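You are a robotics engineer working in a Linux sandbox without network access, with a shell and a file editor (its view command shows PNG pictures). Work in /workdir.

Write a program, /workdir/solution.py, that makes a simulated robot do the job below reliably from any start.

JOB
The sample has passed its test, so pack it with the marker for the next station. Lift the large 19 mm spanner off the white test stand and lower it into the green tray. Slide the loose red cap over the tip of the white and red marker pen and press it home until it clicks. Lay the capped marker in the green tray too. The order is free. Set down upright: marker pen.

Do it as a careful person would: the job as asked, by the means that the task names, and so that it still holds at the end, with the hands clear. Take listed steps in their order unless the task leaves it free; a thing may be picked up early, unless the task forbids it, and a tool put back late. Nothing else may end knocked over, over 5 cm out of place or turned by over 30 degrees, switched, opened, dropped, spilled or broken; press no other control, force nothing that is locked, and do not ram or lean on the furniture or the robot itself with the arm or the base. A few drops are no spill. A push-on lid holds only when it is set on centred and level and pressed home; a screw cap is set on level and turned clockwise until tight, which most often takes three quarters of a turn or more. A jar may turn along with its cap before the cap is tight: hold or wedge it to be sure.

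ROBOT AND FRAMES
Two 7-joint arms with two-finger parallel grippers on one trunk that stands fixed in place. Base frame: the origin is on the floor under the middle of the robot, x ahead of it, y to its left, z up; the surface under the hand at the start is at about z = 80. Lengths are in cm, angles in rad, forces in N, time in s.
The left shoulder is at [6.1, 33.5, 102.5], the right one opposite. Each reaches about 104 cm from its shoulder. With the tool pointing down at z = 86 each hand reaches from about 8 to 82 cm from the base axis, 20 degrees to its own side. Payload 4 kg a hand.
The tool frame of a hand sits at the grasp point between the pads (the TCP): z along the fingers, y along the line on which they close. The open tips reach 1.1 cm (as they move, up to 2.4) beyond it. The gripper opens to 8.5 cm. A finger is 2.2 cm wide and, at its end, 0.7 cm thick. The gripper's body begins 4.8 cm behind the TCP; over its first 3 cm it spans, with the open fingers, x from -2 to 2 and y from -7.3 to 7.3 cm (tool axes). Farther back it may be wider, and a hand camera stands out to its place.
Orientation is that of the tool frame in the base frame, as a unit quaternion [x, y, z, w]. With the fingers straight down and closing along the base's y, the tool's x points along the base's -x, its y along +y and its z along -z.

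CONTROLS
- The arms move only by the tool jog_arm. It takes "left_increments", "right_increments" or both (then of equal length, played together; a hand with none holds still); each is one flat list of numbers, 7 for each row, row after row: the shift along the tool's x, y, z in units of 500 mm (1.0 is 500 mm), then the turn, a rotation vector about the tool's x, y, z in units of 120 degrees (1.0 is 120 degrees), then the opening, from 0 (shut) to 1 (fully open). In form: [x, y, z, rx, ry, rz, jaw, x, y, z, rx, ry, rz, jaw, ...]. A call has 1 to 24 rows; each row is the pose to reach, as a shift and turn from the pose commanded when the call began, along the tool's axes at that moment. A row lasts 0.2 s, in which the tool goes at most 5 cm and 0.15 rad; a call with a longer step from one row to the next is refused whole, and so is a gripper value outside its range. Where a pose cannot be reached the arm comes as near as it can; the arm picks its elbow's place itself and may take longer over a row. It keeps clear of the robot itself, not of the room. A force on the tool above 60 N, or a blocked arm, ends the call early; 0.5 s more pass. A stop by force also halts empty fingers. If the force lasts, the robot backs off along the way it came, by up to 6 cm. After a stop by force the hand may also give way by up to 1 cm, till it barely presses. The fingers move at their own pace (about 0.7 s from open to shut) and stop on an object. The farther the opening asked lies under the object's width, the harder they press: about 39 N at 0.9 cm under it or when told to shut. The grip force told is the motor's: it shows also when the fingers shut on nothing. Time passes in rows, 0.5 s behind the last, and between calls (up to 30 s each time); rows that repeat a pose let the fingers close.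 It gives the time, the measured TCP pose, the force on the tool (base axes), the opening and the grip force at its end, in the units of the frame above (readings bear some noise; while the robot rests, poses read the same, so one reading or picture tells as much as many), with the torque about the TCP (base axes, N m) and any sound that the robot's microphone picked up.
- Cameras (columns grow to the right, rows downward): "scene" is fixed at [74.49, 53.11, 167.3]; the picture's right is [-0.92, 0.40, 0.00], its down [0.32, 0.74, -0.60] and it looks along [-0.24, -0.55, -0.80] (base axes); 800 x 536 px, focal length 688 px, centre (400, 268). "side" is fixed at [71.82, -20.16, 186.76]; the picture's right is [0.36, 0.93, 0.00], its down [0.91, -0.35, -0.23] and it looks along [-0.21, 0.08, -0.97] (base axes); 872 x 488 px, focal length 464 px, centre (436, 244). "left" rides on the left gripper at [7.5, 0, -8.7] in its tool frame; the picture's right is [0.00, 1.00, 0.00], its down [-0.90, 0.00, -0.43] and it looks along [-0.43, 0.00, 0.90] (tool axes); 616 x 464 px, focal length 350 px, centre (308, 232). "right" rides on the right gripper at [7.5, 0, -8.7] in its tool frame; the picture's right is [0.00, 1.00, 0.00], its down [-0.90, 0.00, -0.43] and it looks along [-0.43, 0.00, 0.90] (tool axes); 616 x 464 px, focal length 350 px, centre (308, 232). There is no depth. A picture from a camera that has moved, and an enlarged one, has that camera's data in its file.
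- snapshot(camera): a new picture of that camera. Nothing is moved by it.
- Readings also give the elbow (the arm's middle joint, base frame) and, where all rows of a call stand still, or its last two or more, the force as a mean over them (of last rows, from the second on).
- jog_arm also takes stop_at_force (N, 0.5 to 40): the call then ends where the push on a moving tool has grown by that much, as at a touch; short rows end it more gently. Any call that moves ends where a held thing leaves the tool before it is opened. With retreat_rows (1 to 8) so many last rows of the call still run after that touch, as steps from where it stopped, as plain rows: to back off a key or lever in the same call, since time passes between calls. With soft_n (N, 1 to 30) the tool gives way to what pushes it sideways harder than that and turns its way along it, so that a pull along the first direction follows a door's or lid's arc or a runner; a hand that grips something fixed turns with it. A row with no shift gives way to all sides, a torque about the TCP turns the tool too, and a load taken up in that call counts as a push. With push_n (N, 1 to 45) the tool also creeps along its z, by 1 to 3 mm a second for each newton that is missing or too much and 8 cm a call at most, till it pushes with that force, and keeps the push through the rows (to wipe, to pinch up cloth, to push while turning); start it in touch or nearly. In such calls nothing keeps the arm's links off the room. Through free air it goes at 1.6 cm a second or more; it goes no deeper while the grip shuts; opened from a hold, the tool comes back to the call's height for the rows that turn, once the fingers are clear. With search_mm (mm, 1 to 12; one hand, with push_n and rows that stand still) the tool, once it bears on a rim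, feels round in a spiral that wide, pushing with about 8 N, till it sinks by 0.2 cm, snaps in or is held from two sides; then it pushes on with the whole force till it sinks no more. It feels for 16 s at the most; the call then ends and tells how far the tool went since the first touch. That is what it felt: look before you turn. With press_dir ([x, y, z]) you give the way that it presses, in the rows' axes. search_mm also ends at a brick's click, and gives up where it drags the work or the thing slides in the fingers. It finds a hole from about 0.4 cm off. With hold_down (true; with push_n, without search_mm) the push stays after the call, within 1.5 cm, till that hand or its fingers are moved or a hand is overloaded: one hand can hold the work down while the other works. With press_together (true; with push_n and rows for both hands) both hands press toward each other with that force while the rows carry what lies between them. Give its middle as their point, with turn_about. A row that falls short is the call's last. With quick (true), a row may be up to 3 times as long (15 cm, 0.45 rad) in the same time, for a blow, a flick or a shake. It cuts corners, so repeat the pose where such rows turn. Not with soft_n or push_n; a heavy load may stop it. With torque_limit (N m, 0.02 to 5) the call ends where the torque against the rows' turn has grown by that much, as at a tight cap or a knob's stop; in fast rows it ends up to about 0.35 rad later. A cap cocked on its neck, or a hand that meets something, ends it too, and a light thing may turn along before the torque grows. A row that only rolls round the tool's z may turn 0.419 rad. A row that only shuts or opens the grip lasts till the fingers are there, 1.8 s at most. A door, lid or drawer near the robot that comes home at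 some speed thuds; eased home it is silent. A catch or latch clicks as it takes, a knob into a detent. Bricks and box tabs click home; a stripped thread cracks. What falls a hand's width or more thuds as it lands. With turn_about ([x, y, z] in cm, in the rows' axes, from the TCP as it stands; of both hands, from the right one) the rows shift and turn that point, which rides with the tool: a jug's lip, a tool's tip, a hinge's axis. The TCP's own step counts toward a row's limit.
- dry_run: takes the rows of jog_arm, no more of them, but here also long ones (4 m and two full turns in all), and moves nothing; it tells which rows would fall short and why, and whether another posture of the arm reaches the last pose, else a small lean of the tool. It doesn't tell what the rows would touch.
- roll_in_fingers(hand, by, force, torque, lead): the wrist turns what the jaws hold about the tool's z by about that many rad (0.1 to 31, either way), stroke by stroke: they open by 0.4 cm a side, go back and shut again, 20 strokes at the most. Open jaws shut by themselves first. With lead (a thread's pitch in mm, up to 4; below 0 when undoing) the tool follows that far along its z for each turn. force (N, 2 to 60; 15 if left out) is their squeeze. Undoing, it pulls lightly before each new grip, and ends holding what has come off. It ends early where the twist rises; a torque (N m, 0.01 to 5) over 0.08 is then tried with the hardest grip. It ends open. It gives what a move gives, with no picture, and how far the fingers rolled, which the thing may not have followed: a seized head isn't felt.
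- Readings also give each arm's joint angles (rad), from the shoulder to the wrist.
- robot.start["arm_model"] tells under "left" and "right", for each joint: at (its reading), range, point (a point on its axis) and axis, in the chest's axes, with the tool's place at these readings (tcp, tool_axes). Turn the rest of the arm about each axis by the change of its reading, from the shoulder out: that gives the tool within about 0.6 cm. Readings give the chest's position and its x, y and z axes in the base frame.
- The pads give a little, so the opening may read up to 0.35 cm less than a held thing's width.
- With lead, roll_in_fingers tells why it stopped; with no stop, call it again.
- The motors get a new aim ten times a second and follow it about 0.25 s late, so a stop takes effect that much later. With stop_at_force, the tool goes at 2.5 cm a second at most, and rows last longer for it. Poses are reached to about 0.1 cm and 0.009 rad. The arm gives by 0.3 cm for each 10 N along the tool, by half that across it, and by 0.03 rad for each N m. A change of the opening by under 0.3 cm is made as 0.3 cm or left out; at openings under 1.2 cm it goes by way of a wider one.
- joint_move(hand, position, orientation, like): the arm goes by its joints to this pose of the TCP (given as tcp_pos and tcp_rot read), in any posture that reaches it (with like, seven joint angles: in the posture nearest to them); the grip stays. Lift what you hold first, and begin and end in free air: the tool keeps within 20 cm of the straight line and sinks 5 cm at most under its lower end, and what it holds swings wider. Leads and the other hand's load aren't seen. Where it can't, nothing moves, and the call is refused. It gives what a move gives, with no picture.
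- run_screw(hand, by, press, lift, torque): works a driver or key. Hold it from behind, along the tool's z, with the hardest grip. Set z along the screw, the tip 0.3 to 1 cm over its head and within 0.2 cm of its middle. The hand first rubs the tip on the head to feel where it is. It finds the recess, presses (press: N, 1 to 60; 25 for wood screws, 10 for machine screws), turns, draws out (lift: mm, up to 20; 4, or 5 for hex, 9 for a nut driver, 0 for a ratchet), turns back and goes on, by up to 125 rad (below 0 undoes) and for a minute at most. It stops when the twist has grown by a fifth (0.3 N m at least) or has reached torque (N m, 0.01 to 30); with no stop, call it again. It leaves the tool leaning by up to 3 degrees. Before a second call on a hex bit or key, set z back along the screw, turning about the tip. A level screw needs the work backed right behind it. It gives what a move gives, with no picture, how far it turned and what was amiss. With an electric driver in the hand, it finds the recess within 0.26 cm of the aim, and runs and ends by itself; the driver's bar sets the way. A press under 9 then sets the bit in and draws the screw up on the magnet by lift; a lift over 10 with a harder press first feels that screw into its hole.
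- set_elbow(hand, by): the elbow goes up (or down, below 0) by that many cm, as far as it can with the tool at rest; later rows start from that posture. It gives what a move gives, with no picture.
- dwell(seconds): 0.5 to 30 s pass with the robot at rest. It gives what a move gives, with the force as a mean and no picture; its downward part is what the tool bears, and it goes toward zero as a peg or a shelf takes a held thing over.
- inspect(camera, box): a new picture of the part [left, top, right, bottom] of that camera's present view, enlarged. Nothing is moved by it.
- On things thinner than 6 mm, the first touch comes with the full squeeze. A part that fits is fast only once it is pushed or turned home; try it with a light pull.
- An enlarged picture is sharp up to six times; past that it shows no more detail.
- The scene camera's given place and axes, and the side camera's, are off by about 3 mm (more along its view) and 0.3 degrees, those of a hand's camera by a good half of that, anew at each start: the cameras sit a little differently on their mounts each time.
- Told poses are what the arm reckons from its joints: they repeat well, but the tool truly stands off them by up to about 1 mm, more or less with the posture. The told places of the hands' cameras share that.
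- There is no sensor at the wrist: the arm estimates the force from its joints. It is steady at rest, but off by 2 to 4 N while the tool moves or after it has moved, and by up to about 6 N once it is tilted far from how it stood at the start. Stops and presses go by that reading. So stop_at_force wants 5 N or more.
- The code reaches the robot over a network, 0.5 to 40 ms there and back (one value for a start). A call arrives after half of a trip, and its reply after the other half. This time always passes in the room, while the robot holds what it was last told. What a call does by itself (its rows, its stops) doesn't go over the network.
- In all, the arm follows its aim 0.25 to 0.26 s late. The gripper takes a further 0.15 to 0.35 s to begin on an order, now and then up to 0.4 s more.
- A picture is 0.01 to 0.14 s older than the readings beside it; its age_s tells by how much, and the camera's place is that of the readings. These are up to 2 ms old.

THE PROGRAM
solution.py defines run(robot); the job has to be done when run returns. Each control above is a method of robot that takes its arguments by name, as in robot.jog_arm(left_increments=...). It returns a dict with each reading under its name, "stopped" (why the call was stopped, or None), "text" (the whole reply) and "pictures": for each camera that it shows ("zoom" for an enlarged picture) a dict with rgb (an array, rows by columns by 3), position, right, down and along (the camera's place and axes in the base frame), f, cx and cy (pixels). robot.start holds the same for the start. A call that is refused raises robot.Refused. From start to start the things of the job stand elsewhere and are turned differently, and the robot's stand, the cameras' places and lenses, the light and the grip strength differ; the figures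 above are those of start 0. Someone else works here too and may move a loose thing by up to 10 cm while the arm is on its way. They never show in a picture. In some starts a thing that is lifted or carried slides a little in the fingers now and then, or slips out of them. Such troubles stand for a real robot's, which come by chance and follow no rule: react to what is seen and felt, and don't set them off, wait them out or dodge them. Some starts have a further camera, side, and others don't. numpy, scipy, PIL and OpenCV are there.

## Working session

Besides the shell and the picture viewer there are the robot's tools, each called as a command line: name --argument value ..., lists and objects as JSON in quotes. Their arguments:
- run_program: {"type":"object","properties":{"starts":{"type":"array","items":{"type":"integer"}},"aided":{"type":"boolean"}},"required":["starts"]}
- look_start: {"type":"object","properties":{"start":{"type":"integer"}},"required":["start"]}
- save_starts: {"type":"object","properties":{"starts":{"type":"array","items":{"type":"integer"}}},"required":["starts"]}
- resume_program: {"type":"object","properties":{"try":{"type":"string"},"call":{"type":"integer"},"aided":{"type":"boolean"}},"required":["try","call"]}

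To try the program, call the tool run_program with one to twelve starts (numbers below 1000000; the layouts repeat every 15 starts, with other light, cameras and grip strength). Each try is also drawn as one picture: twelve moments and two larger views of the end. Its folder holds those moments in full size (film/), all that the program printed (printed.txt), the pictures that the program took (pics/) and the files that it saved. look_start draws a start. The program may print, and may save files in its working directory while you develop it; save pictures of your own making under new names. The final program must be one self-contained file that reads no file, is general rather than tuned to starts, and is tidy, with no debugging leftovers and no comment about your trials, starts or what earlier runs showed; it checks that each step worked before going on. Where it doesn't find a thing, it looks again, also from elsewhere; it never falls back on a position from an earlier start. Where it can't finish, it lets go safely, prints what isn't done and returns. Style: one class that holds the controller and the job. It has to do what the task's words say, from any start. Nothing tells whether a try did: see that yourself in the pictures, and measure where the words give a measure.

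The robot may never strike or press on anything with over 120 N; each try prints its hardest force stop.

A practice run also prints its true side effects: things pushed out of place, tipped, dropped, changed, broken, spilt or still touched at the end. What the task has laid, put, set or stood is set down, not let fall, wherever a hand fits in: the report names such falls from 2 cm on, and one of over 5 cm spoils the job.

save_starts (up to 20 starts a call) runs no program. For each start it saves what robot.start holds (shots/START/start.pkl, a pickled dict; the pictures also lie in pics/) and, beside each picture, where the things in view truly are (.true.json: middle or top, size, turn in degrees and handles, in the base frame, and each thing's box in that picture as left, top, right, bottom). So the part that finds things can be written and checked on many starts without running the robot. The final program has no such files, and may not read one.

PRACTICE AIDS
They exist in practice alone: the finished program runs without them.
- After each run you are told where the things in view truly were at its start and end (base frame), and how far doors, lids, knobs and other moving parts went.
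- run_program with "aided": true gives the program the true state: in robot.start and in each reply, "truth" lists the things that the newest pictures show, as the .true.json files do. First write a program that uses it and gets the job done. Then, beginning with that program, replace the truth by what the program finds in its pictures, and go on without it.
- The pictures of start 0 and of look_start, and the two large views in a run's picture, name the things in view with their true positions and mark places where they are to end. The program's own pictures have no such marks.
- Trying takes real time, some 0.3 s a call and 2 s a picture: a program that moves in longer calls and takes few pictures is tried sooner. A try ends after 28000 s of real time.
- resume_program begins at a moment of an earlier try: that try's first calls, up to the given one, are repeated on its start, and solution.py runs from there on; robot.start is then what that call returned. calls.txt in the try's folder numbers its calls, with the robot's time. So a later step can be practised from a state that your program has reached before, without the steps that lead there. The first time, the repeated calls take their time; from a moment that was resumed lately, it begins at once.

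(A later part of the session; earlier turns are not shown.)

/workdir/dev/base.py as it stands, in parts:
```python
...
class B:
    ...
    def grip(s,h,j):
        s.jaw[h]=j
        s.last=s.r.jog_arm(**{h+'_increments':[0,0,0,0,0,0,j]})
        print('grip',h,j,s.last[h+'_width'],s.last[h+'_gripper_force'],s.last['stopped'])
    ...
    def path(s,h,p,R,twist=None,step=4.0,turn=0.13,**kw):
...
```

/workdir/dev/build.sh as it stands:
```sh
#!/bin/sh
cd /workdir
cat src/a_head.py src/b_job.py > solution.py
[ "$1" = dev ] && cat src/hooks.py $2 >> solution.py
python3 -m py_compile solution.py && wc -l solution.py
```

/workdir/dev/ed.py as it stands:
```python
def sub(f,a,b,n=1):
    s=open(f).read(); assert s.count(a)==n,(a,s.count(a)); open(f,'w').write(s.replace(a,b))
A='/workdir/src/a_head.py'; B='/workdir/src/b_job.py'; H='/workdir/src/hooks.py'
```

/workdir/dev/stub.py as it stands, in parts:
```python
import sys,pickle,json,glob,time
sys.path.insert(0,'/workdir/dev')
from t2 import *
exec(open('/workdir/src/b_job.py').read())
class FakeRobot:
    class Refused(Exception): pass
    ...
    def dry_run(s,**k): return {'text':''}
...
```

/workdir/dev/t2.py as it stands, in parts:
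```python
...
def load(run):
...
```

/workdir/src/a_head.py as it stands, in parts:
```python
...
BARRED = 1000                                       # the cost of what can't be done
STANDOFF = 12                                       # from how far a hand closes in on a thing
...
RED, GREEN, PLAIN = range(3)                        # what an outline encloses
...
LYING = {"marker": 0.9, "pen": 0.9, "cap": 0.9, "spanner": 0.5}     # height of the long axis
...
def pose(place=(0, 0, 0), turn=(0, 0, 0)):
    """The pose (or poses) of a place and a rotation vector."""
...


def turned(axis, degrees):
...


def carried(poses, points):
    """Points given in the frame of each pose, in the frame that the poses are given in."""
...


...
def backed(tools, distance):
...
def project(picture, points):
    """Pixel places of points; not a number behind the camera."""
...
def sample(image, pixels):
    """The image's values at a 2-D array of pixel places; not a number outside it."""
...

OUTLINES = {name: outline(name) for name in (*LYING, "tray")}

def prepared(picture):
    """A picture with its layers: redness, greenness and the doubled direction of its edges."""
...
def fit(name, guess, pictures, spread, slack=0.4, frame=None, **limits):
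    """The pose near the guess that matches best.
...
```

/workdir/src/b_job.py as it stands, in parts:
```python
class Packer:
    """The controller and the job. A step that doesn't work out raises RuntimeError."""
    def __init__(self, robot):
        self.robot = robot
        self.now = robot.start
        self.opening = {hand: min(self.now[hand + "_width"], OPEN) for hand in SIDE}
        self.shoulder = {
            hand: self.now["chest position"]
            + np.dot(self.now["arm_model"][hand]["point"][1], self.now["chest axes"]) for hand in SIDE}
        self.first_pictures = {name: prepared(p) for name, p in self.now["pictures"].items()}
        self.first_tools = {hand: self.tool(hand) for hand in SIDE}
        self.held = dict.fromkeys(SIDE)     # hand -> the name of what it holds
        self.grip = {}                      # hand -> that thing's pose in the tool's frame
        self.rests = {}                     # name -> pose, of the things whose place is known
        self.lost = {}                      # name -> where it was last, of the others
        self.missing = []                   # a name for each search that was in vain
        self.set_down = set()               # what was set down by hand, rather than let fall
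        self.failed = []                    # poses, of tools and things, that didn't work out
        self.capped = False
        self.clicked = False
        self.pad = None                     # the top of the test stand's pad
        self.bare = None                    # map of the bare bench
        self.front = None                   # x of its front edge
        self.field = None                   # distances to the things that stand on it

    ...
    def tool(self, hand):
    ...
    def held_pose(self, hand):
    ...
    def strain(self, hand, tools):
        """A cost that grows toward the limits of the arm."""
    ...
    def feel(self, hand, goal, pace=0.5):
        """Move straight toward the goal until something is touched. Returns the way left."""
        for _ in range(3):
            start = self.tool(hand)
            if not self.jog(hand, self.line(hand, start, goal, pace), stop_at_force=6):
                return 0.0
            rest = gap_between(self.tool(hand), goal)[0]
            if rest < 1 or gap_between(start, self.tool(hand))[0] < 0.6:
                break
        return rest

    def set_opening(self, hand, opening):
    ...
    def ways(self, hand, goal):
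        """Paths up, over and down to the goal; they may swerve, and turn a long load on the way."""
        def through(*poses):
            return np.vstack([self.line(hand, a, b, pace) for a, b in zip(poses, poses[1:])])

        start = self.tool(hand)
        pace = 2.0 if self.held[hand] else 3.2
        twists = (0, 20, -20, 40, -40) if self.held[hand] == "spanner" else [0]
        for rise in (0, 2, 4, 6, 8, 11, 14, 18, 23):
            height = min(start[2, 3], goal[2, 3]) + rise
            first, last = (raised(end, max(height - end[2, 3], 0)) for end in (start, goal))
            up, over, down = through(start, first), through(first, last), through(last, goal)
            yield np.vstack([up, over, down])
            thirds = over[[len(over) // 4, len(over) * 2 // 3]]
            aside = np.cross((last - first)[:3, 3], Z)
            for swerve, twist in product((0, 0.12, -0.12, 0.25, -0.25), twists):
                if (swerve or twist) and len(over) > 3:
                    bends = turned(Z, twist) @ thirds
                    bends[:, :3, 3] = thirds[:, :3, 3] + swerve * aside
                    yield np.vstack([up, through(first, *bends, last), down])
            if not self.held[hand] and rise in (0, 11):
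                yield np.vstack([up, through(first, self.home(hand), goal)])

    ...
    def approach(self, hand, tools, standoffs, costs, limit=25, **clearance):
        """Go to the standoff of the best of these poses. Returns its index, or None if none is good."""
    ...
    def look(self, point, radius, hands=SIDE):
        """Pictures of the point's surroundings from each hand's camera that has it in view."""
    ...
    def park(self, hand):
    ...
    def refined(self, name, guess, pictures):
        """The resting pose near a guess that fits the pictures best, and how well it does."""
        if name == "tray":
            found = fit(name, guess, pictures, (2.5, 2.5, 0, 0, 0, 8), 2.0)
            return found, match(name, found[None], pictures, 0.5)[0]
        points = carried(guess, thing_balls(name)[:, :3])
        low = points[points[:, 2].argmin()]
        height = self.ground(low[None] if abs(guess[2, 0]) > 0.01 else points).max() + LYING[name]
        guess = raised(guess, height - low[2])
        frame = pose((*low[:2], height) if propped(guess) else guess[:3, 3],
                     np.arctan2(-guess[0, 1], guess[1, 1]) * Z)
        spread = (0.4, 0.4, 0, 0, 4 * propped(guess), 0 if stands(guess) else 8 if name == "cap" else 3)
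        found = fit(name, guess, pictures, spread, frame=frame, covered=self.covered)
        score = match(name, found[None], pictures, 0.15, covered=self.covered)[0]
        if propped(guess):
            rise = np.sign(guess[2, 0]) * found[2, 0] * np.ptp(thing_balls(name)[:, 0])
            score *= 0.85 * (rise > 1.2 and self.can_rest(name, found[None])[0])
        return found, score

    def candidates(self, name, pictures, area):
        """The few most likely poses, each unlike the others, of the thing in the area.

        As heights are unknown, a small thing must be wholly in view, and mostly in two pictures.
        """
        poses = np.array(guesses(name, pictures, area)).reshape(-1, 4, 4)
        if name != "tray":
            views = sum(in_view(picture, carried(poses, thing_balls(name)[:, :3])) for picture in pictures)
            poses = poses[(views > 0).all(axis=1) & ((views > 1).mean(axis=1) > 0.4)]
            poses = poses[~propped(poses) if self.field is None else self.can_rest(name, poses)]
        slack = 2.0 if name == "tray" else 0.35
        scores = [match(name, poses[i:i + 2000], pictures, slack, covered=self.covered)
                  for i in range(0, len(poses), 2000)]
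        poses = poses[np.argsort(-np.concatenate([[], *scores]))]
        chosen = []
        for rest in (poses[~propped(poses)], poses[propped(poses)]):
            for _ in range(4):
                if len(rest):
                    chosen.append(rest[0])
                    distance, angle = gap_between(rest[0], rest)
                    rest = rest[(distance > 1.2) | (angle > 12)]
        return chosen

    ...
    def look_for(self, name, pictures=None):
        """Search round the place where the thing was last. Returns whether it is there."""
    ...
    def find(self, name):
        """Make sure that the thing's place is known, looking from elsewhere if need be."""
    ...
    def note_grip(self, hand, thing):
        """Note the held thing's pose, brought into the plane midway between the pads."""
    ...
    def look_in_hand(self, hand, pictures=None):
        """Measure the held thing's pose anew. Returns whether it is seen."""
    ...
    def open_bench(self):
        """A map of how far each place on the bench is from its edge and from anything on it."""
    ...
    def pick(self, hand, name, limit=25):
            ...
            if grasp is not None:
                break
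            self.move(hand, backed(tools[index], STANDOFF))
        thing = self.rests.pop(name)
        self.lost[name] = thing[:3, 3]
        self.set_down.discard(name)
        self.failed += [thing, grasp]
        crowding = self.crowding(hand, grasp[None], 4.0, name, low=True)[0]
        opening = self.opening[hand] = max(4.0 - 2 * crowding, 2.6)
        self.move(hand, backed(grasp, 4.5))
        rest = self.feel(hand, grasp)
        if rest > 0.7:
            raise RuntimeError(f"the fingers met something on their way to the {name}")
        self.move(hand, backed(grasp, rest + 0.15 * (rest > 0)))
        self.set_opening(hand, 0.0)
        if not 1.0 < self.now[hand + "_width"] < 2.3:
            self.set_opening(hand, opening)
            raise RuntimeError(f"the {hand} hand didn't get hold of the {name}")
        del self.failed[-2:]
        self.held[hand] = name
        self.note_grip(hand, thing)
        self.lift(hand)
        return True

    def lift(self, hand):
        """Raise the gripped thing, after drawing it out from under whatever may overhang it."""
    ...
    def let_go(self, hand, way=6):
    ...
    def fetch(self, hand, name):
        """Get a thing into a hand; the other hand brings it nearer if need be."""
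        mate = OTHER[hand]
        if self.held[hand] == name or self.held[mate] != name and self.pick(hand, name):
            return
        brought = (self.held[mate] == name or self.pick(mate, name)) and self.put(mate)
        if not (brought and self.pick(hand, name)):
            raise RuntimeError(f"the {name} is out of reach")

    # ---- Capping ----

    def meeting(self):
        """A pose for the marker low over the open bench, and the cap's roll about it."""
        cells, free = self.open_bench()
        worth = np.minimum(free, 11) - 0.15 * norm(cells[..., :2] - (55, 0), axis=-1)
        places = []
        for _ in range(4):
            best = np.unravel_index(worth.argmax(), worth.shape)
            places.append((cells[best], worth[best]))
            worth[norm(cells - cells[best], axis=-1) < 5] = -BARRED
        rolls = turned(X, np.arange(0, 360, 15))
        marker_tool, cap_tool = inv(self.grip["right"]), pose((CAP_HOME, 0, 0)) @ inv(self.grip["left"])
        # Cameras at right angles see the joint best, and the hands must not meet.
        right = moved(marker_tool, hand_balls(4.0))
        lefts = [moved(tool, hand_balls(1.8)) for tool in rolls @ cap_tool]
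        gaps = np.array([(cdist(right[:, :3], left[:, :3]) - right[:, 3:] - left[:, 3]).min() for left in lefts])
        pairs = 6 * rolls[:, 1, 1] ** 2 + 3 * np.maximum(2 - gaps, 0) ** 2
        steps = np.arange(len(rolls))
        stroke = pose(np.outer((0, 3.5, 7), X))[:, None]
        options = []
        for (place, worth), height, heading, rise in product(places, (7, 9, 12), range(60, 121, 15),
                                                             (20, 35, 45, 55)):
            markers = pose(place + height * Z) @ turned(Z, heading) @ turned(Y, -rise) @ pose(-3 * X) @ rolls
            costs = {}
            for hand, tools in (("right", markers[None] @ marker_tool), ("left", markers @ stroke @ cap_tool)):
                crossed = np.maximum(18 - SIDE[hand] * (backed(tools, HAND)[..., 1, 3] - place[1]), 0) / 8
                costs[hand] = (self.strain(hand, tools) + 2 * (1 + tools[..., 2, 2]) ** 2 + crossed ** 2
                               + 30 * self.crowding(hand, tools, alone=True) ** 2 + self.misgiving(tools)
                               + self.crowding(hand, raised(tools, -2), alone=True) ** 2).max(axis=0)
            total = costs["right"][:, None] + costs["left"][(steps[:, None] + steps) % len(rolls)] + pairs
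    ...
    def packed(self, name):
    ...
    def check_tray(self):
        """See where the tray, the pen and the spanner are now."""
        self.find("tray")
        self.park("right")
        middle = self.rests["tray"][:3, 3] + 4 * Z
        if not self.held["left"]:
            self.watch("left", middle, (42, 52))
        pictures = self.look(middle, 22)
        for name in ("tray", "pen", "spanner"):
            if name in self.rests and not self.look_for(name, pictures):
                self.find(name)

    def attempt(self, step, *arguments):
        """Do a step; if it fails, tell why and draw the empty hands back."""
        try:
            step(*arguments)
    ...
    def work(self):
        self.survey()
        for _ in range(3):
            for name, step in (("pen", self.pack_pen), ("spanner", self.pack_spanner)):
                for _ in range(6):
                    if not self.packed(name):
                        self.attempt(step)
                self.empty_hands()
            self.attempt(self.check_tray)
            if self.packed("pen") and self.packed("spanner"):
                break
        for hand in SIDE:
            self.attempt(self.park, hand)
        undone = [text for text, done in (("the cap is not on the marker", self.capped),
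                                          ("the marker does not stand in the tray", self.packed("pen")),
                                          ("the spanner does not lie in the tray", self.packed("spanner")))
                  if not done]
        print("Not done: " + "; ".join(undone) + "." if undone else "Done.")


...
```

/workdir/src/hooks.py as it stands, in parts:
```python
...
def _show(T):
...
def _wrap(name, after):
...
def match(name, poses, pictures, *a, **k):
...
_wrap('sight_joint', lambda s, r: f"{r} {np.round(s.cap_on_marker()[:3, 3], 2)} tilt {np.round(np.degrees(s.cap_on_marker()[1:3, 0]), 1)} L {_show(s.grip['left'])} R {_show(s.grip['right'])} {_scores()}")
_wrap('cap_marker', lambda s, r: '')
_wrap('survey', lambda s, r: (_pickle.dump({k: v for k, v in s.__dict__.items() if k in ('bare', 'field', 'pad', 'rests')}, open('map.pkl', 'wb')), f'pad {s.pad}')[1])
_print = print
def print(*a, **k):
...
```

```bash
cd /workdir; for s in 20 27 42; do echo == $s; grep -v ' dry \|stop_at_force\|sight_joint\|search tray\|search pen' runs/020_start$s/log.txt | sed 's/ cpu.*//' | cut -c1-175 | awk '/pick right spanner True/{f=1} f' | head -34; done
```

```text
== 20
#87 146s pick right spanner True grip (-3.94 0.00 1.99 h180.0 e10.0) w 1.64
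   #89 jog right [] [75.74, -16.05, 93.37] F [1.7, 0.0, -2.5] w 0.0 stopped in row 6 (right hand): the held thing left the tool
>> Setback: the spanner slipped out of the right hand.
#98 160s search spanner (76.92 -22.86 85.65 h-83.5 e0.0) [0.18, 0.14, 0.0, 0.25, 0.06, 0.05, 0.25] n3 true ([77.0, -23.0, 85.6], -84.0, 180, 98)
#100 167s pick left spanner False 
#103 172s search spanner (76.97 -22.87 85.65 h-83.7 e0.0) [0.29] n1 true ([77.0, -23.0, 85.6], -84.0, 180, 103)
#105 174s search spanner (76.84 -22.85 85.65 h-83.8 e0.0) [0.24] n1 true ([77.0, -23.0, 85.6], -84.0, 180, 105)
#105 174s close_in right spanner tool (76.11 -19.30 86.83 h94.9 e-4.8) z [ 0.28 -0.06 -0.96] in thing [-3.61 -0.34  1.18] crowd 0.12
#110 182s pick right spanner True grip (-3.50 0.00 1.54 h-180.0 e4.8) w 1.64
#110 182s put right tray=True False tray(60.64 17.63 80.00 h90.3 e0.0) pen(54.16 27.08 86.30 h-179.7 e90.0)
#114 190s look_in_hand right True grip (-3.47 0.00 1.33 h180.0 e4.2) at (51.98 -13.03 84.22 h-89.9 e0.7) [0.37, 0.37, 0.37] true ([52.2, -13.1, 83.9], -90.0, 180, 114)
#122 201s put right tray=False True tray(60.64 17.63 80.00 h90.3 e0.0) pen(54.16 27.08 86.30 h-179.7 e90.0) spanner(52.00 -13.00 80.50 h-90.0 e0.0)
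#127 211s search spanner (52.42 -12.80 80.50 h-89.6 e0.0) [0.19] n1 true ([52.5, -13.1, 80.5], -90.0, 180, 127)
#129 213s search spanner (52.34 -12.35 80.50 h-89.7 e0.0) [0.18] n1 true ([52.5, -13.1, 80.5], -90.0, 180, 129)
#129 213s close_in left spanner tool (52.34 -12.35 82.45 h-89.7 e0.0) z [-0. -0. -1.] in thing [-0.    0.    1.95] crowd 0.00
#134 220s pick left spanner True grip (-0.06 0.00 2.00 h0.0 e-0.2) w 1.56
#141 231s look_in_hand left True grip (0.73 0.00 1.82 h-0.0 e-1.4) at (60.33 17.17 89.52 h-121.6 e1.4) [0.18, 0.18, 0.16] true ([60.4, 17.2, 89.3], -122.0, 180, 141)
#151 246s search spanner (60.85 18.17 80.90 h-121.5 e0.0) [0.36] n2 true ([60.8, 18.0, 80.9], -122.0, 180, 151)
#151 246s put left tray=True True pen(54.16 27.08 86.30 h-179.7 e90.0) tray(60.64 17.63 80.00 h90.3 e0.0) spanner(60.85 18.17 80.90 h-121.5 e0.0)
#156 254s search spanner (60.73 18.09 80.90 h-121.5 e0.0) [0.33] n1 true ([60.8, 18.0, 80.9], -122.0, 180, 156)
>> Done.
>> calls 158 pictures 35 time 256.6
== 27
#91 150s pick right spanner True grip (-3.92 0.00 2.06 h180.0 e10.2) w 1.65
#91 150s put right tray=True False tray(62.70 33.99 80.00 h3.6 e0.0) pen(52.57 39.49 86.30 h168.6 e90.0)
#95 157s look_in_hand right True grip (-3.91 0.00 1.89 h-180.0 e10.3) at (55.93 -5.01 84.13 h-90.3 e0.0) [0.37, 0.36, 0.37] true ([56.1, -5.0, 83.9], -90.0, 0, 95)
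#103 169s put right tray=False True tray(62.70 33.99 80.00 h3.6 e0.0) pen(52.57 39.49 86.30 h168.6 e90.0) spanner(56.00 -5.00 80.50 h-90.0 e0.0)
#108 177s search spanner (56.42 -5.01 80.50 h-90.6 e0.0) [0.32] n1 true ([56.4, -5.1, 80.5], -90.0, 0, 108)
#110 180s search spanner (56.46 -5.13 80.50 h-90.4 e0.0) [0.23] n1 true ([56.4, -5.1, 80.5], -90.0, 0, 110)
#110 180s close_in left spanner tool (56.46 -5.13 82.45 h-90.4 e0.0) z [-0.  0. -1.] in thing [0.   0.   1.95] crowd 0.00
#115 186s pick left spanner True grip (-0.07 0.00 1.97 h-0.0 e0.3) w 1.56
   #117 jog left [] [53.84, 8.44, 92.94] F [0.3, -0.8, -0.1] w 0.0 heard: thud | stopped in row 13 (left hand): the held thing left the tool
>> Setback: the spanner slipped out of the left hand.
#126 201s search spanner (52.04 6.65 80.50 h-54.8 e0.0) [0.13, 0.03, 0.11, 0.12, 0.14, 0.11, 0.12] n3 true ([51.9, 6.8, 80.5], -55.0, 0, 126)
#129 208s search spanner (51.84 6.74 80.50 h-55.0 e0.0) [0.28] n1 true ([51.9, 6.8, 80.5], -55.0, 0, 129)
#131 210s search spanner (51.94 6.72 80.50 h-55.0 e0.0) [0.28] n1 true ([51.9, 6.8, 80.5], -55.0, 0, 131)
#131 210s close_in left spanner tool (51.94 6.72 82.45 h-55.0 e0.0) z [-0. -0. -1.] in thing [0.   0.   1.95] crowd 0.00
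>> Setback: the left hand didn't get hold of the spanner.
#146 229s search spanner (56.03 2.17 80.50 h-51.5 e0.0) [0.02, 0.05, 0.23, 0.12, 0.15, 0.1, 0.1] n3 true ([55.9, 2.4, 80.5], -52.0, 0, 146)
#149 236s search spanner (56.00 2.42 80.50 h-51.9 e0.0) [0.28] n1 true ([55.9, 2.4, 80.5], -52.0, 0, 149)
#151 238s search spanner (56.01 2.40 80.50 h-52.0 e0.0) [0.29] n1 true ([55.9, 2.4, 80.5], -52.0, 0, 151)
#151 238s close_in left spanner tool (56.01 2.40 82.45 h-52.0 e0.0) z [-0. -0. -1.] in thing [0.   0.   1.95] crowd 0.00
#156 245s pick left spanner True grip (0.01 0.00 2.04 h-0.0 e0.1) w 1.56
#163 258s look_in_hand left True grip (-0.19 0.00 1.99 h0.0 e1.0) at (62.40 33.81 89.49 h35.6 e-0.9) [0.33, 0.33, 0.32] true ([62.5, 33.9, 89.2], 36.0, 1, 163)
>> Setback: the spanner slipped out of the left hand.
#178 278s search spanner (63.06 33.57 80.90 h35.9 e0.0) [0.41, 0.23, 0.13, 0.47, 0.47, 0.26, 0.22] n3 true ([62.9, 33.7, 80.9], 36.0, 0, 178)
#181 285s search spanner (62.94 33.62 80.90 h36.4 e0.0) [0.35] n1 true ([62.9, 33.7, 80.9], 36.0, 0, 181)
#183 287s search spanner (62.90 33.58 80.90 h36.3 e0.0) [0.27] n1 true ([62.9, 33.7, 80.9], 36.0, 0, 183)
#183 287s close_in left spanner tool (62.90 33.58 82.85 h36.3 e0.0) z [ 0. -0. -1.] in thing [0.   0.   1.95] crowd 0.00
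#188 294s pick left spanner True grip (-0.03 0.00 1.99 h-0.0 e0.4) w 1.56
#194 300s look_in_hand left True grip (-0.06 0.00 1.74 h-0.0 e0.7) at (62.48 33.87 89.58 h35.6 e-0.1) [0.31, 0.31, 0.31] true ([62.6, 33.9, 89.3], 36.0, 0, 194)
#204 314s search spanner (62.55 34.00 80.90 h35.0 e0.0) [0.39] n2 true ([62.6, 33.9, 80.9], 36.0, 0, 204)
#204 314s put left tray=True True pen(52.57 39.49 86.30 h168.6 e90.0) tray(62.70 33.99 80.00 h3.6 e0.0) spanner(62.55 34.00 80.90 h35.0 e0.0)
#209 322s search spanner (62.74 33.89 80.90 h35.7 e0.0) [0.37] n1 true ([62.6, 33.9, 80.9], 36.0, 0, 209)
>> Done.
>> calls 211 pictures 49 time 323.8
== 42
#112 183s pick right spanner True grip (-3.93 0.00 2.06 h180.0 e10.3) w 1.64
#112 183s put right tray=True False tray(62.64 34.32 80.00 h4.5 e0.0) pen(52.25 39.38 86.30 h-145.5 e90.0)
#116 191s look_in_hand right True grip (-3.96 0.00 1.83 h-180.0 e11.6) at (55.96 -4.99 84.22 h-89.6 e-1.3) [0.36, 0.36, 0.36] true ([56.1, -5.0, 83.8], -89.0, 4, 116)
#124 203s put right tray=False True tray(62.64 34.32 80.00 h4.5 e0.0) pen(52.25 39.38 86.30 h-145.5 e90.0) spanner(56.00 -5.00 80.50 h-90.0 e0.0)
#129 211s search spanner (56.50 -4.84 80.50 h-89.9 e0.0) [0.24] n1 true ([56.4, -5.0, 80.5], -90.0, 0, 129)
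#131 214s search spanner (56.50 -4.35 80.50 h-89.7 e0.0) [0.18] n1 true ([56.4, -5.0, 80.5], -90.0, 0, 131)
#131 214s close_in left spanner tool (56.50 -4.35 82.45 h-89.7 e0.0) z [-0. -0. -1.] in thing [0.   0.   1.95] crowd 0.00
#136 220s pick left spanner True grip (0.03 0.00 1.93 h0.0 e0.1) w 1.56
   #138 jog left [] [56.16, -2.8, 92.98] F [-1.3, -2.3, 1.3] w 0.0 stopped in row 7 (left hand): the held thing left the tool
>> Setback: the spanner slipped out of the left hand.
#149 236s search spanner (56.30 -5.00 80.50 h-87.8 e0.0) [0.32, 0.05, 0.04, 0.1, 0.09, 0.15, 0.14] n3 true ([56.3, -4.9, 80.5], -87.0, 0, 149)
#154 248s search spanner (56.40 -4.69 80.50 h-87.8 e0.0) [0.24] n1 true ([56.3, -4.9, 80.5], -87.0, 0, 154)
#156 251s search spanner (56.45 -3.88 80.50 h-87.2 e0.0) [0.16] n1 true ([56.3, -4.9, 80.5], -87.0, 0, 156)
#156 251s close_in left spanner tool (56.45 -3.88 82.45 h-87.2 e0.0) z [-0. -0. -1.] in thing [0.   0.   1.95] crowd 0.00
#161 258s pick left spanner True grip (-0.00 0.00 2.03 h0.0 e-0.2) w 1.56
   #163 jog left [] [56.32, -3.26, 93.05] F [-1.1, -1.4, -0.3] w 0.0 stopped in row 6 (left hand): the held thing left the tool
>> Setback: the spanner slipped out of the left hand.
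#194 278s search spanner (56.62 -5.01 80.50 h-87.3 e0.0) [0.34, 0.34, 0.34, 0.12, 0.12, 0.12, 0.12] n3 true ([56.7, -4.8, 80.5], -87.0, 0, 194)
#199 290s search spanner (56.79 -4.68 80.50 h-87.7 e0.0) [0.24] n1 true ([56.7, -4.8, 80.5], -87.0, 0, 199)
#201 292s search spanner (56.71 -4.14 80.50 h-87.5 e0.0) [0.18] n1 true ([56.7, -4.8, 80.5], -87.0, 0, 201)
#201 292s close_in left spanner tool (56.71 -4.14 82.45 h-87.5 e0.0) z [-0. -0. -1.] in thing [-0.   -0.    1.95] crowd 0.00
#206 300s pick left spanner True grip (-0.01 0.00 2.03 h-0.0 e0.0) w 1.56
#213 314s look_in_hand left True grip (0.59 0.00 1.69 h0.0 e0.0) at (62.94 34.56 89.76 h36.5 e-0.0) [0.32, 0.32, 0.32] true ([63.0, 34.8, 89.4], 37.0, 0, 213)
#223 329s search spanner (62.49 34.35 80.90 h36.2 e0.0) [0.34] n2 true ([62.6, 34.4, 80.9], 37.0, 0, 223)
#223 329s put left tray=True True pen(52.25 39.38 86.30 h-145.5 e90.0) tray(62.64 34.32 80.00 h4.5 e0.0) spanner(62.49 34.35 80.90 h36.2 e0.0)
#228 336s search spanner (62.39 34.29 80.90 h36.5 e0.0) [0.35] n1 true ([62.6, 34.4, 80.9], 37.0, 0, 228)
>> Done.
>> calls 230 pictures 47 time 338.9
```

```bash
cd /workdir/dev; cat > /tmp/t.py <<'E'
import sys; sys.path.insert(0,'/workdir/dev')
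from stub import *
from PIL import Image
import os,re
def strip(x,T,z=0.3):
    g=np.stack(np.meshgrid(np.arange(-14,14,.025),np.arange(2.6,-2.6,-.025),[z]),-1)[:,:,0]
    return np.nan_to_num(sample(x['rgb'].astype(np.float32),project(x,carried(T,g)))).astype(np.uint8)
def best(run,T,lo,hi):
    fs=[f for f in sorted(glob.glob(f'/workdir/runs/{run}/pics/*.png')) if lo<=int(os.path.basename(f)[:3])<=hi]
    xs=[prepared(PP.load(f)) for f in fs]
    sc=[match('spanner',T[None],[x],.2)[0] for x in xs]
    return [xs[i] for i in np.argsort(sc)[::-1][:2]]
rows=[]
for run,T,lo,hi in (('020_start20',pose((52.5,-13.1,80.5))@turned(Z,-90),140,160),('020_start20',pose((60.8,18,80.9))@turned(Z,-122),175,200),('020_start27',pose((55.9,2.4,80.5))@turned(Z,-52),160,190)):
    for x in best(run,T,lo,hi):
        F=fit('spanner',T,[x],(.2,.2,0,0,0,1),.2); rows.append(strip(x,F)[20:-20]); print(run,np.round(x['position']),x['f'])
Image.fromarray(np.vstack(rows)).save('/workdir/dev/m.png')
E
python3 /tmp/t.py
```

```text
020_start20 [ 52. -21. 103.] 350.1
020_start20 [ 52. -20.  96.] 350.1
020_start20 [ 60.  -6. 118.] 519.0
020_start20 [ 67.  21. 125.] 442.6
020_start27 [61. -3. 96.] 350.1
020_start27 [ 58.   3. 119.] 350.1
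```

View /workdir/dev/m.png

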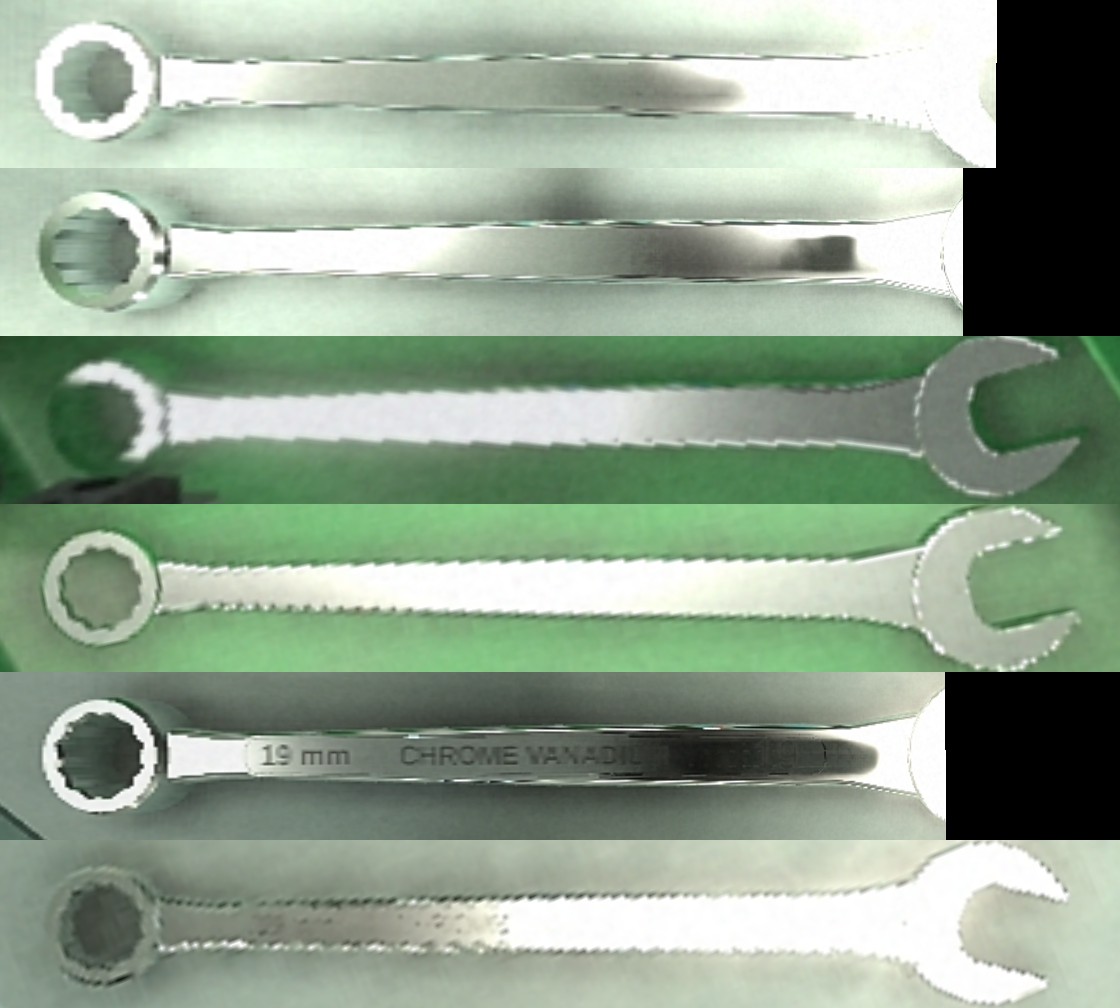

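```bash
cd /workdir/dev; python3 - <<'E'
from ed import *
sub(A,'''    if name == "tray":
        corners = np.array([(1, 1)''','''    if name == "jaw":       # the spanner's open jaw is slanted, which tells its two faces apart
        flats = [np.linspace((0, y, 0), (1.7, y, 0), 8) for y in (-1.1, -0.95, -0.8, 0.8, 0.95, 1.1)]
        parts = [(PLAIN, [carried(pose(11 * X) @ turned(Z, -15), flat) for flat in flats])]
    if name == "tray":
        corners = np.array([(1, 1)''')
sub(A,'(*LYING, "tray")}','(*LYING, "jaw", "tray")}')
E
cat > /tmp/t.py <<'E'
import sys; sys.path.insert(0,'/workdir/dev')
from stub import *
import os,re
for run in sorted(glob.glob('/workdir/runs/01[6-9]_*')+glob.glob('/workdir/runs/02*')):
    L=open(run+'/log.txt').read()
    m=re.findall(r'search spanner \((\S+) (\S+) (80.90) h(\S+) ',L)
    if not m or 'Done.' not in L: continue
    x,y,z,h=map(float,m[-1]); T=pose((x,y,z))@turned(Z,h)
    fs=sorted(glob.glob(run+'/pics/*.png'))[-1:]
    pcs=[prepared(PP.load(f)) for f in fs]
    print(os.path.basename(run)[:12],np.round(match('jaw',T@turned(X,[0,180]),pcs),2),end=' | ')
E
python3 /tmp/t.py
```

```text
016_start10 [0.32 0.04] | 016_start11 [0.32 0.07] | 016_start13 [0.33 0.1 ] | 017_start16 [0.24 0.04] | 017_start18 [0.32 0.07] | 017_start23 [0.38 0.09] | 017_start27 [0.35 0.07] | 017_start29 [0.35 0.14] | 018_start17 [0.33 0.07] | 018_start19 [0.35 0.1 ] | 018_start21 [0.34 0.12] | 018_start22 [0.3  0.07] | 018_start24 [0.3  0.11] | 019_start15 [0.3  0.08] | 019_start31 [0.34 0.07] | 019_start33 [0.32 0.07] | 019_start34 [0.32 0.09] | 019_start35 [0.36 0.06] | 019_start37 [0.27 0.05] | 020_start15 [0.28 0.08] | 020_start20 [0.09 0.26] | 020_start27 [0.32 0.07] | 020_start40 [0.39 0.08] | 020_start41 [0.3  0.07] | 020_start42 [0.36 0.13]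 | 020_start43 [0.32 0.09] | 020_start44 [0.35 0.1 ] | 
```

```bash
cd /workdir/dev; python3 - <<'E'
from ed import *
sub(B,'''    # ---- Capping ----

    def meeting(self):
        """A pose for the marker low over the open bench, and the cap's roll about it."""
        cells, free = self.open_bench()
        worth = np.minimum(free, 11) - 0.15 * norm(cells[..., :2] - (55, 0), axis=-1)
        places = []
        for _ in range(4):
            best = np.unravel_index(worth.argmax(), worth.shape)
            places.append((cells[best], worth[best]))
            worth[norm(cells - cells[best], axis=-1) < 5] = -BARRED
        rolls''','''    # ---- Working with both hands ----

    def workplaces(self):
        """A few places on the open bench between the arms, the best first, each with its worth."""
        cells, free = self.open_bench()
        worth = np.minimum(free, 11) - 0.15 * norm(cells[..., :2] - (55, 0), axis=-1)
        for _ in range(4):
            best = np.unravel_index(worth.argmax(), worth.shape)
            yield cells[best], worth[best]
            worth[norm(cells - cells[best], axis=-1) < 5] = -BARRED

    def turn_spanner_over(self):
        """Pass the spanner from the left hand to the right one, which grips it from its other face."""
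        self.fetch("left", "spanner")
        self.park("right")
        place, _ = next(self.workplaces())
        height, heading, dip, roll = np.array(list(product(
            (11, 14, 17, 20), range(-30, 31, 15), range(0, 46, 15), range(0, 360, 15)))).T
        tools = pose(place + np.outer(height, Z)) @ turned(Z, heading) @ turned(X, 90 + dip) @ turned(Z, roll)
        station, lean, flipped = np.array(list(product((-4.5, 4.5), range(-30, 31, 15), (0, 180)))).T
        grasps = pose(np.outer(station, X)) @ turned(Y, lean) @ turned(Z, flipped) @ pose(-1.2 * Z)
        grasps = pose(inv(self.grip["left"])[0, 3] * X) @ grasps
        costs = (self.strain("right", tools[:, None] @ self.grip["left"] @ grasps) + (lean / 30) ** 2).min(axis=1)
        if self.approach("left", tools, tools, costs + height / 6) is None:
            raise RuntimeError("there is no room for turning the spanner over")
        self.look_in_hand("left", self.look(self.held_pose("left")[:3, 3], 17))
        spanner = self.held_pose("left")
        grasps = spanner @ grasps
        self.opening["right"] = 5.0
        index = self.approach("right", grasps, backed(grasps, STANDOFF), (lean / 30) ** 2, alone=True)
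        if index is None or self.feel("right", grasps[index]) > 0.7:
            raise RuntimeError("the right hand doesn't get at the spanner")
        self.seize("right", "spanner", spanner @ turned(X, 180))
        self.let_go("left", STANDOFF)
        self.park("left")

    def meeting(self):
        """A pose for the marker low over the open bench, and the cap's roll about it."""
        rolls''')
sub(B,'''product(places, (7, 9, 12), range(60, 121, 15),
                                                             (20, 35, 45, 55)):''','''product(
                self.workplaces(), (7, 9, 12), range(60, 121, 15), (20, 35, 45, 55)):''')
sub(B,'''        opening = self.opening[hand] = max(4.0 - 2 * crowding, 2.6)
''','''        self.opening[hand] = max(4.0 - 2 * crowding, 2.6)
''')
sub(B,'''        self.set_opening(hand, 0.0)
        if not 1.0 < self.now[hand + "_width"] < 2.3:
            self.set_opening(hand, opening)
            raise RuntimeError(f"the {hand} hand didn't get hold of the {name}")
        del self.failed[-2:]
        self.held[hand] = name
        self.note_grip(hand, thing)
        self.lift(hand)
        return True
''','''        self.seize(hand, name, thing)
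        del self.failed[-2:]
        self.lift(hand)
        return True

    def seize(self, hand, name, thing):
        """Shut the fingers on the thing at this pose."""
        opening = self.opening[hand]
        self.set_opening(hand, 0.0)
        if not 1.0 < self.now[hand + "_width"] < 2.3:
            self.set_opening(hand, opening)
            raise RuntimeError(f"the {hand} hand didn't get hold of the {name}")
        self.held[hand] = name
        self.note_grip(hand, thing)
''')
sub(B,'''        """See where the tray, the pen and the spanner are now."""
''','''        """See where the tray, the pen and the spanner are now, and which face of the spanner is up."""
''')
sub(B,'''            if name in self.rests and not self.look_for(name, pictures):
                self.find(name)
''','''            if name in self.rests and not self.look_for(name, pictures):
                self.find(name)
        if pictures and self.packed("spanner"):
            up, down = match("jaw", self.rests["spanner"] @ turned(X, (0, 180)), pictures)
            self.face_down = down > up + 0.08
''')
sub(B,'''        self.clicked = False
        self.pad''','''        self.clicked = False
        self.face_down = False              # whether the spanner was last seen upside down
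        self.pad''')
sub(B,'''        for _ in range(3):
            for name, step in''','''        for _ in range(4):
            if self.face_down:
                self.face_down = False
                self.attempt(self.turn_spanner_over)
            for name, step in''')
sub(B,'''            if self.packed("pen") and self.packed("spanner"):
''','''            if self.packed("pen") and self.packed("spanner") and not self.face_down:
''')
sub(B,'''                                          ("the spanner does not lie in the tray", self.packed("spanner")))
''','''                                          ("the spanner does not lie in the tray", self.packed("spanner")),
                                          ("the spanner is upside down", not self.face_down))
''')
sub(H,"_wrap('cap_marker', lambda s, r: '')","_wrap('cap_marker', lambda s, r: '')\n_wrap('check_tray', lambda s, r: f'face down {s.face_down}')\n_wrap('seize', lambda s, r, hand, name, T: f\"{hand} {name} {_show(T)} z {np.round(s.tool(hand)[:3, 2], 2)} F {s.now[hand + '_contact_force']} w {s.now[hand + '_width']}\")")
open('/workdir/src/x_flip.py','w').write('''
_plain_check = Packer.check_tray
_forced = []
def _check(self):
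    _plain_check(self)
    if not _forced: _forced.append(1); self.face_down = True
Packer.check_tray = _check
''')
E
cd ..; dev/build.sh dev src/x_flip.py
```

```text
1499 solution.py
```

run_program --starts '[41,46,50]' --aided true

```text
start 41: the program ran to its end; ended at 342 s after 228 calls; force stops 0; side effects: none; picture: runs/021_start41/film.png
truly, at the start (base frame, cm): spanner middle [73.2, -22.9, 85.6], turned -82.0 degrees; pass tray top [50.9, 14.7, 80.4], turned -177.0 degrees; marker pen middle [56.9, -1.9, 80.9], turned -90.0 degrees; pass tray middle [50.9, 14.7, 83.0], turned -177.0 degrees; bottle cap middle [60.2, -28.0, 88.8], turned -123.0 degrees; stop key middle [68.7, 10.0, 87.9], slid to -0.0 (shut 0.0, open 0.2); bottle cap middle [59.7, -33.0, 88.8], turned -98.0 degrees; list key middle [68.5, 6.3, 87.9], slid to -0.0 (shut 0.0, open 0.2); save key middle [68.4, 10.0, 85.7], slid to -0.0 (shut 0.0, open 0.2); start key middle [68.3, 8.1, 85.7], slid to -0.0 (shut 0.0, open 0.2); mode key middle [68.3, 6.3, 85.7], slid to -0.0 (shut 0.0, open 0.2); end point knob middle [67.5, 3.1, 86.3], turned to 0.0 degrees (shut -60.0, open 60.0); marker cap middle [50.9, -12.0, 82.2], turned -90.0 degrees; left tilt foot middle [68.4, 20.5, 81.9], turned to -0.0 degrees (shut 0.0, open 95.0); nickel electrolyte bottle middle [60.2, -28.0, 84.7], turned -123.0 degrees; balance knob middle [67.4, -3.3, 86.5], turned to 0.0 degrees (shut -120.0, open 120.0)
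truly, at the end (base frame, cm): spanner middle [50.6, 14.7, 80.9], turned -30.0 degrees; pass tray top [50.8, 14.7, 80.4], turned -177.0 degrees; marker pen middle [60.1, 21.1, 86.3], turned 33.0 degrees; bottle cap middle [59.7, -33.0, 88.8], turned -98.0 degrees; bottle cap middle [60.2, -28.0, 88.8], turned -123.0 degrees; marker cap middle [60.0, 21.1, 91.4], turned -101.0 degrees; chrome electrolyte bottle middle [59.7, -33.0, 84.7], turned -98.0 degrees; test cell middle [76.3, -25.4, 97.1], slid to -0.2 (shut -0.2, open 0.4); water beaker middle [59.0, -38.4, 83.1], turned -138.0 degrees; waste beaker middle [58.5, -44.6, 83.1], turned -140.0 degrees; nickel electrolyte bottle middle [60.2, -28.0, 84.7], turned -123.0 degrees; test head middle [82.0, -23.7, 101.9], slid to 9.0 (shut 0.0, open 10.0); rubber pad middle [72.5, -23.8, 84.5], turned -90.0 degrees; left tilt foot middle [68.4, 20.5, 81.9], turned to -0.0 degrees (shut 0.0, open 95.0); anvil middle [52.8, -75.0, 112.9], slid to -0.0 (shut -3.0, open 3.5); handwheel middle [52.4, -75.0, 100.9], turned to -0.0 degrees (shut -1350.0, open 1560.0)
truly, parts that move: stop key slides from 0 (shut) to 2 (open) mm: -0 at the start, -0 to -0 on the way, -0 at the end; list key slides from 0 (shut) to 2 (open) mm: -0 at the start, -0 to -0 on the way, -0 at the end; save key slides from 0 (shut) to 2 (open) mm: -0 at the start, -0 to -0 on the way, -0 at the end; start key slides from 0 (shut) to 2 (open) mm: -0 at the start, -0 to -0 on the way, -0 at the end; mode key slides from 0 (shut) to 2 (open) mm: -0 at the start, -0 to -0 on the way, -0 at the end; end point knob turns from -60 (shut) to 60 (open) degrees: 0 at the start, 0 to 0 on the way, 0 at the end; left tilt foot turns from 0 (shut) to 95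 (open) degrees: -0 at the start, -0 to -0 on the way, -0 at the end; balance knob turns from -120 (shut) to 120 (open) degrees: 0 at the start, 0 to 0 on the way, 0 at the end
Setback: the right hand doesn't get at the spanner.
Setback: the spanner slipped out of the left hand.
Done.
calls 228 pictures 58 time 342.0

start 46: the program ran to its end; ended at 536 s after 446 calls; force stops 0; side effects: none; picture: runs/021_start46/film.png
truly, at the start (base frame, cm): spanner middle [83.2, -17.9, 85.6], turned -82.0 degrees; pass tray top [69.2, 46.3, 80.4], turned -10.0 degrees; marker pen middle [66.9, 3.1, 80.9], turned -90.0 degrees; marker cap middle [60.9, -7.0, 82.2], turned -90.0 degrees; bottle cap middle [70.2, -23.0, 88.8], turned -123.0 degrees; stop key middle [78.7, 15.0, 87.9], slid to -0.0 (shut 0.0, open 0.2); bottle cap middle [69.7, -28.0, 88.8], turned -98.0 degrees; list key middle [78.5, 11.3, 87.9], slid to -0.0 (shut 0.0, open 0.2); save key middle [78.4, 15.0, 85.7], slid to -0.0 (shut 0.0, open 0.2); start key middle [78.3, 13.1, 85.7], slid to -0.0 (shut 0.0, open 0.2); mode key middle [78.3, 11.3, 85.7], slid to -0.0 (shut 0.0, open 0.2); end point knob middle [77.5, 8.2, 86.3], turned to 0.0 degrees (shut -60.0, open 60.0); nickel electrolyte bottle middle [70.2, -23.0, 84.7], turned -123.0 degrees; left tilt foot middle [78.4, 25.5, 81.9], turned to -0.0 degrees (shut 0.0, open 95.0); reset button middle [77.4, 4.3, 86.0], slid to -0.0 (shut 0.0, open 0.2); chrome electrolyte bottle middle [69.7, -28.0, 84.7], turned -98.0 degrees
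truly, at the end (base frame, cm): spanner middle [69.3, 46.2, 80.9], turned 138.0 degrees; pass tray top [69.2, 46.3, 80.4], turned -10.0 degrees; marker pen middle [79.9, 51.0, 86.3], turned -14.0 degrees; bottle cap middle [69.7, -28.0, 88.8], turned -98.0 degrees; waste beaker middle [68.5, -39.6, 83.1], turned -140.0 degrees; bottle cap middle [70.2, -23.0, 88.8], turned -123.0 degrees; water beaker middle [69.0, -33.3, 83.1], turned -138.0 degrees; chrome electrolyte bottle middle [69.7, -28.0, 84.7], turned -98.0 degrees; pass tray middle [69.2, 46.3, 83.0], turned -10.0 degrees; marker cap middle [79.9, 51.1, 91.4], turned -134.0 degrees; handwheel middle [62.4, -70.0, 100.9], turned to -0.0 degrees (shut -1350.0, open 1560.0); nickel electrolyte bottle middle [70.2, -23.0, 84.7], turned -123.0 degrees; test cell middle [86.3, -20.4, 97.1], slid to -0.2 (shut -0.2, open 0.4); left tilt foot middle [78.4, 25.5, 81.9], turned to -0.0 degrees (shut 0.0, open 95.0); rubber pad middle [82.5, -18.8, 84.5], turned -90.0 degrees; test head middle [92.0, -18.6, 101.9], slid to 9.0 (shut 0.0, open 10.0)
truly, parts that move: stop key slides from 0 (shut) to 2 (open) mm: -0 at the start, -0 to -0 on the way, -0 at the end; list key slides from 0 (shut) to 2 (open) mm: -0 at the start, -0 to -0 on the way, -0 at the end; save key slides from 0 (shut) to 2 (open) mm: -0 at the start, -0 to -0 on the way, -0 at the end; start key slides from 0 (shut) to 2 (open) mm: -0 at the start, -0 to -0 on the way, -0 at the end; mode key slides from 0 (shut) to 2 (open) mm: -0 at the start, -0 to -0 on the way, -0 at the end; end point knob turns from -60 (shut) to 60 (open) degrees: 0 at the start, 0 to 0 on the way, 0 at the end; left tilt foot turns from 0 (shut) to 95 (open) degrees: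 -0 at the start, -0 to -0 on the way, -0 at the end; reset button slides from 0 (shut) to 2 (open) mm: -0 at the start, -0 to -0 on the way, -0 at the end
Setback: the marker slipped out of the right hand.
Setback: the marker slipped out of the right hand.
Setback: the marker slipped out of the right hand.
Setback: the cap slipped out of the left hand.
Setback: the right arm didn't get there (stopped in row 15 (right hand): the arm was blocked (forearm on something outside); the commanded pose is now the measured one).
Setback: the spanner slipped out of the left hand.
Done.
calls 446 pictures 70 time 536.1

start 50: the program ran to its end; ended at 296 s after 180 calls; force stops 0; side effects: none; picture: runs/021_start50/film.png
truly, at the start (base frame, cm): spanner middle [78.2, -22.9, 85.6], turned -82.0 degrees; pass tray top [60.7, 17.7, 80.4], turned 91.0 degrees; marker pen middle [61.9, -1.9, 80.9], turned -90.0 degrees; bottle cap middle [65.2, -28.0, 88.8], turned -123.0 degrees; bottle cap middle [64.7, -33.0, 88.8], turned -98.0 degrees; pass tray middle [60.7, 17.7, 83.0], turned 91.0 degrees; nickel electrolyte bottle middle [65.2, -28.0, 84.7], turned -123.0 degrees; chrome electrolyte bottle middle [64.7, -33.0, 84.7], turned -98.0 degrees; stop key middle [73.7, 10.0, 87.9], slid to -0.0 (shut 0.0, open 0.2); marker cap middle [55.9, -12.0, 82.2], turned -90.0 degrees; list key middle [73.5, 6.3, 87.9], slid to -0.0 (shut 0.0, open 0.2); water beaker middle [64.0, -38.4, 83.1], turned -138.0 degrees; save key middle [73.4, 10.0, 85.7], slid to -0.0 (shut 0.0, open 0.2); end point knob middle [72.5, 3.1, 86.3], turned to 0.0 degrees (shut -60.0, open 60.0); start key middle [73.3, 8.1, 85.7], slid to -0.0 (shut 0.0, open 0.2); mode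 key middle [73.3, 6.3, 85.7], slid to -0.0 (shut 0.0, open 0.2)
truly, at the end (base frame, cm): spanner middle [61.0, 18.2, 80.9], turned -121.0 degrees; pass tray top [60.8, 17.7, 80.4], turned 91.0 degrees; marker pen middle [54.3, 27.1, 86.3], turned -26.0 degrees; marker cap middle [54.3, 27.2, 91.4], turned -164.0 degrees; bottle cap middle [64.7, -33.0, 88.8], turned -98.0 degrees; bottle cap middle [65.2, -28.0, 88.8], turned -123.0 degrees; chrome electrolyte bottle middle [64.7, -33.0, 84.7], turned -98.0 degrees; water beaker middle [64.0, -38.4, 83.1], turned -138.0 degrees; waste beaker middle [63.5, -44.6, 83.1], turned -140.0 degrees; nickel electrolyte bottle middle [65.2, -28.0, 84.7], turned -123.0 degrees; test cell middle [81.3, -25.4, 97.1], slid to -0.2 (shut -0.2, open 0.4); test head middle [87.0, -23.7, 101.9], slid to 9.0 (shut 0.0, open 10.0); pass tray middle [60.8, 17.7, 83.0], turned 91.0 degrees; rubber pad middle [77.5, -23.8, 84.5], turned -90.0 degrees; left tilt foot middle [73.4, 20.5, 81.9], turned to -0.0 degrees (shut 0.0, open 95.0); stop key middle [73.7, 10.0, 87.9], slid to -0.0 (shut 0.0, open 0.2)
truly, parts that move: stop key slides from 0 (shut) to 2 (open) mm: -0 at the start, -0 to -0 on the way, -0 at the end; list key slides from 0 (shut) to 2 (open) mm: -0 at the start, -0 to -0 on the way, -0 at the end; save key slides from 0 (shut) to 2 (open) mm: -0 at the start, -0 to -0 on the way, -0 at the end; end point knob turns from -60 (shut) to 60 (open) degrees: 0 at the start, 0 to 0 on the way, 0 at the end; start key slides from 0 (shut) to 2 (open) mm: -0 at the start, -0 to -0 on the way, -0 at the end; mode key slides from 0 (shut) to 2 (open) mm: -0 at the start, -0 to -0 on the way, -0 at the end; reset button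 slides from 0 (shut) to 2 (open) mm: -0 at the start, -0 to -0 on the way, -0 at the end; balance knob turns from -120 (shut) to 120 (open) degrees: 0 at the start, 0 to 0 on the way, 0 at the end
Setback: the right hand doesn't get at the spanner.
Done.
calls 180 pictures 40 time 295.7
```

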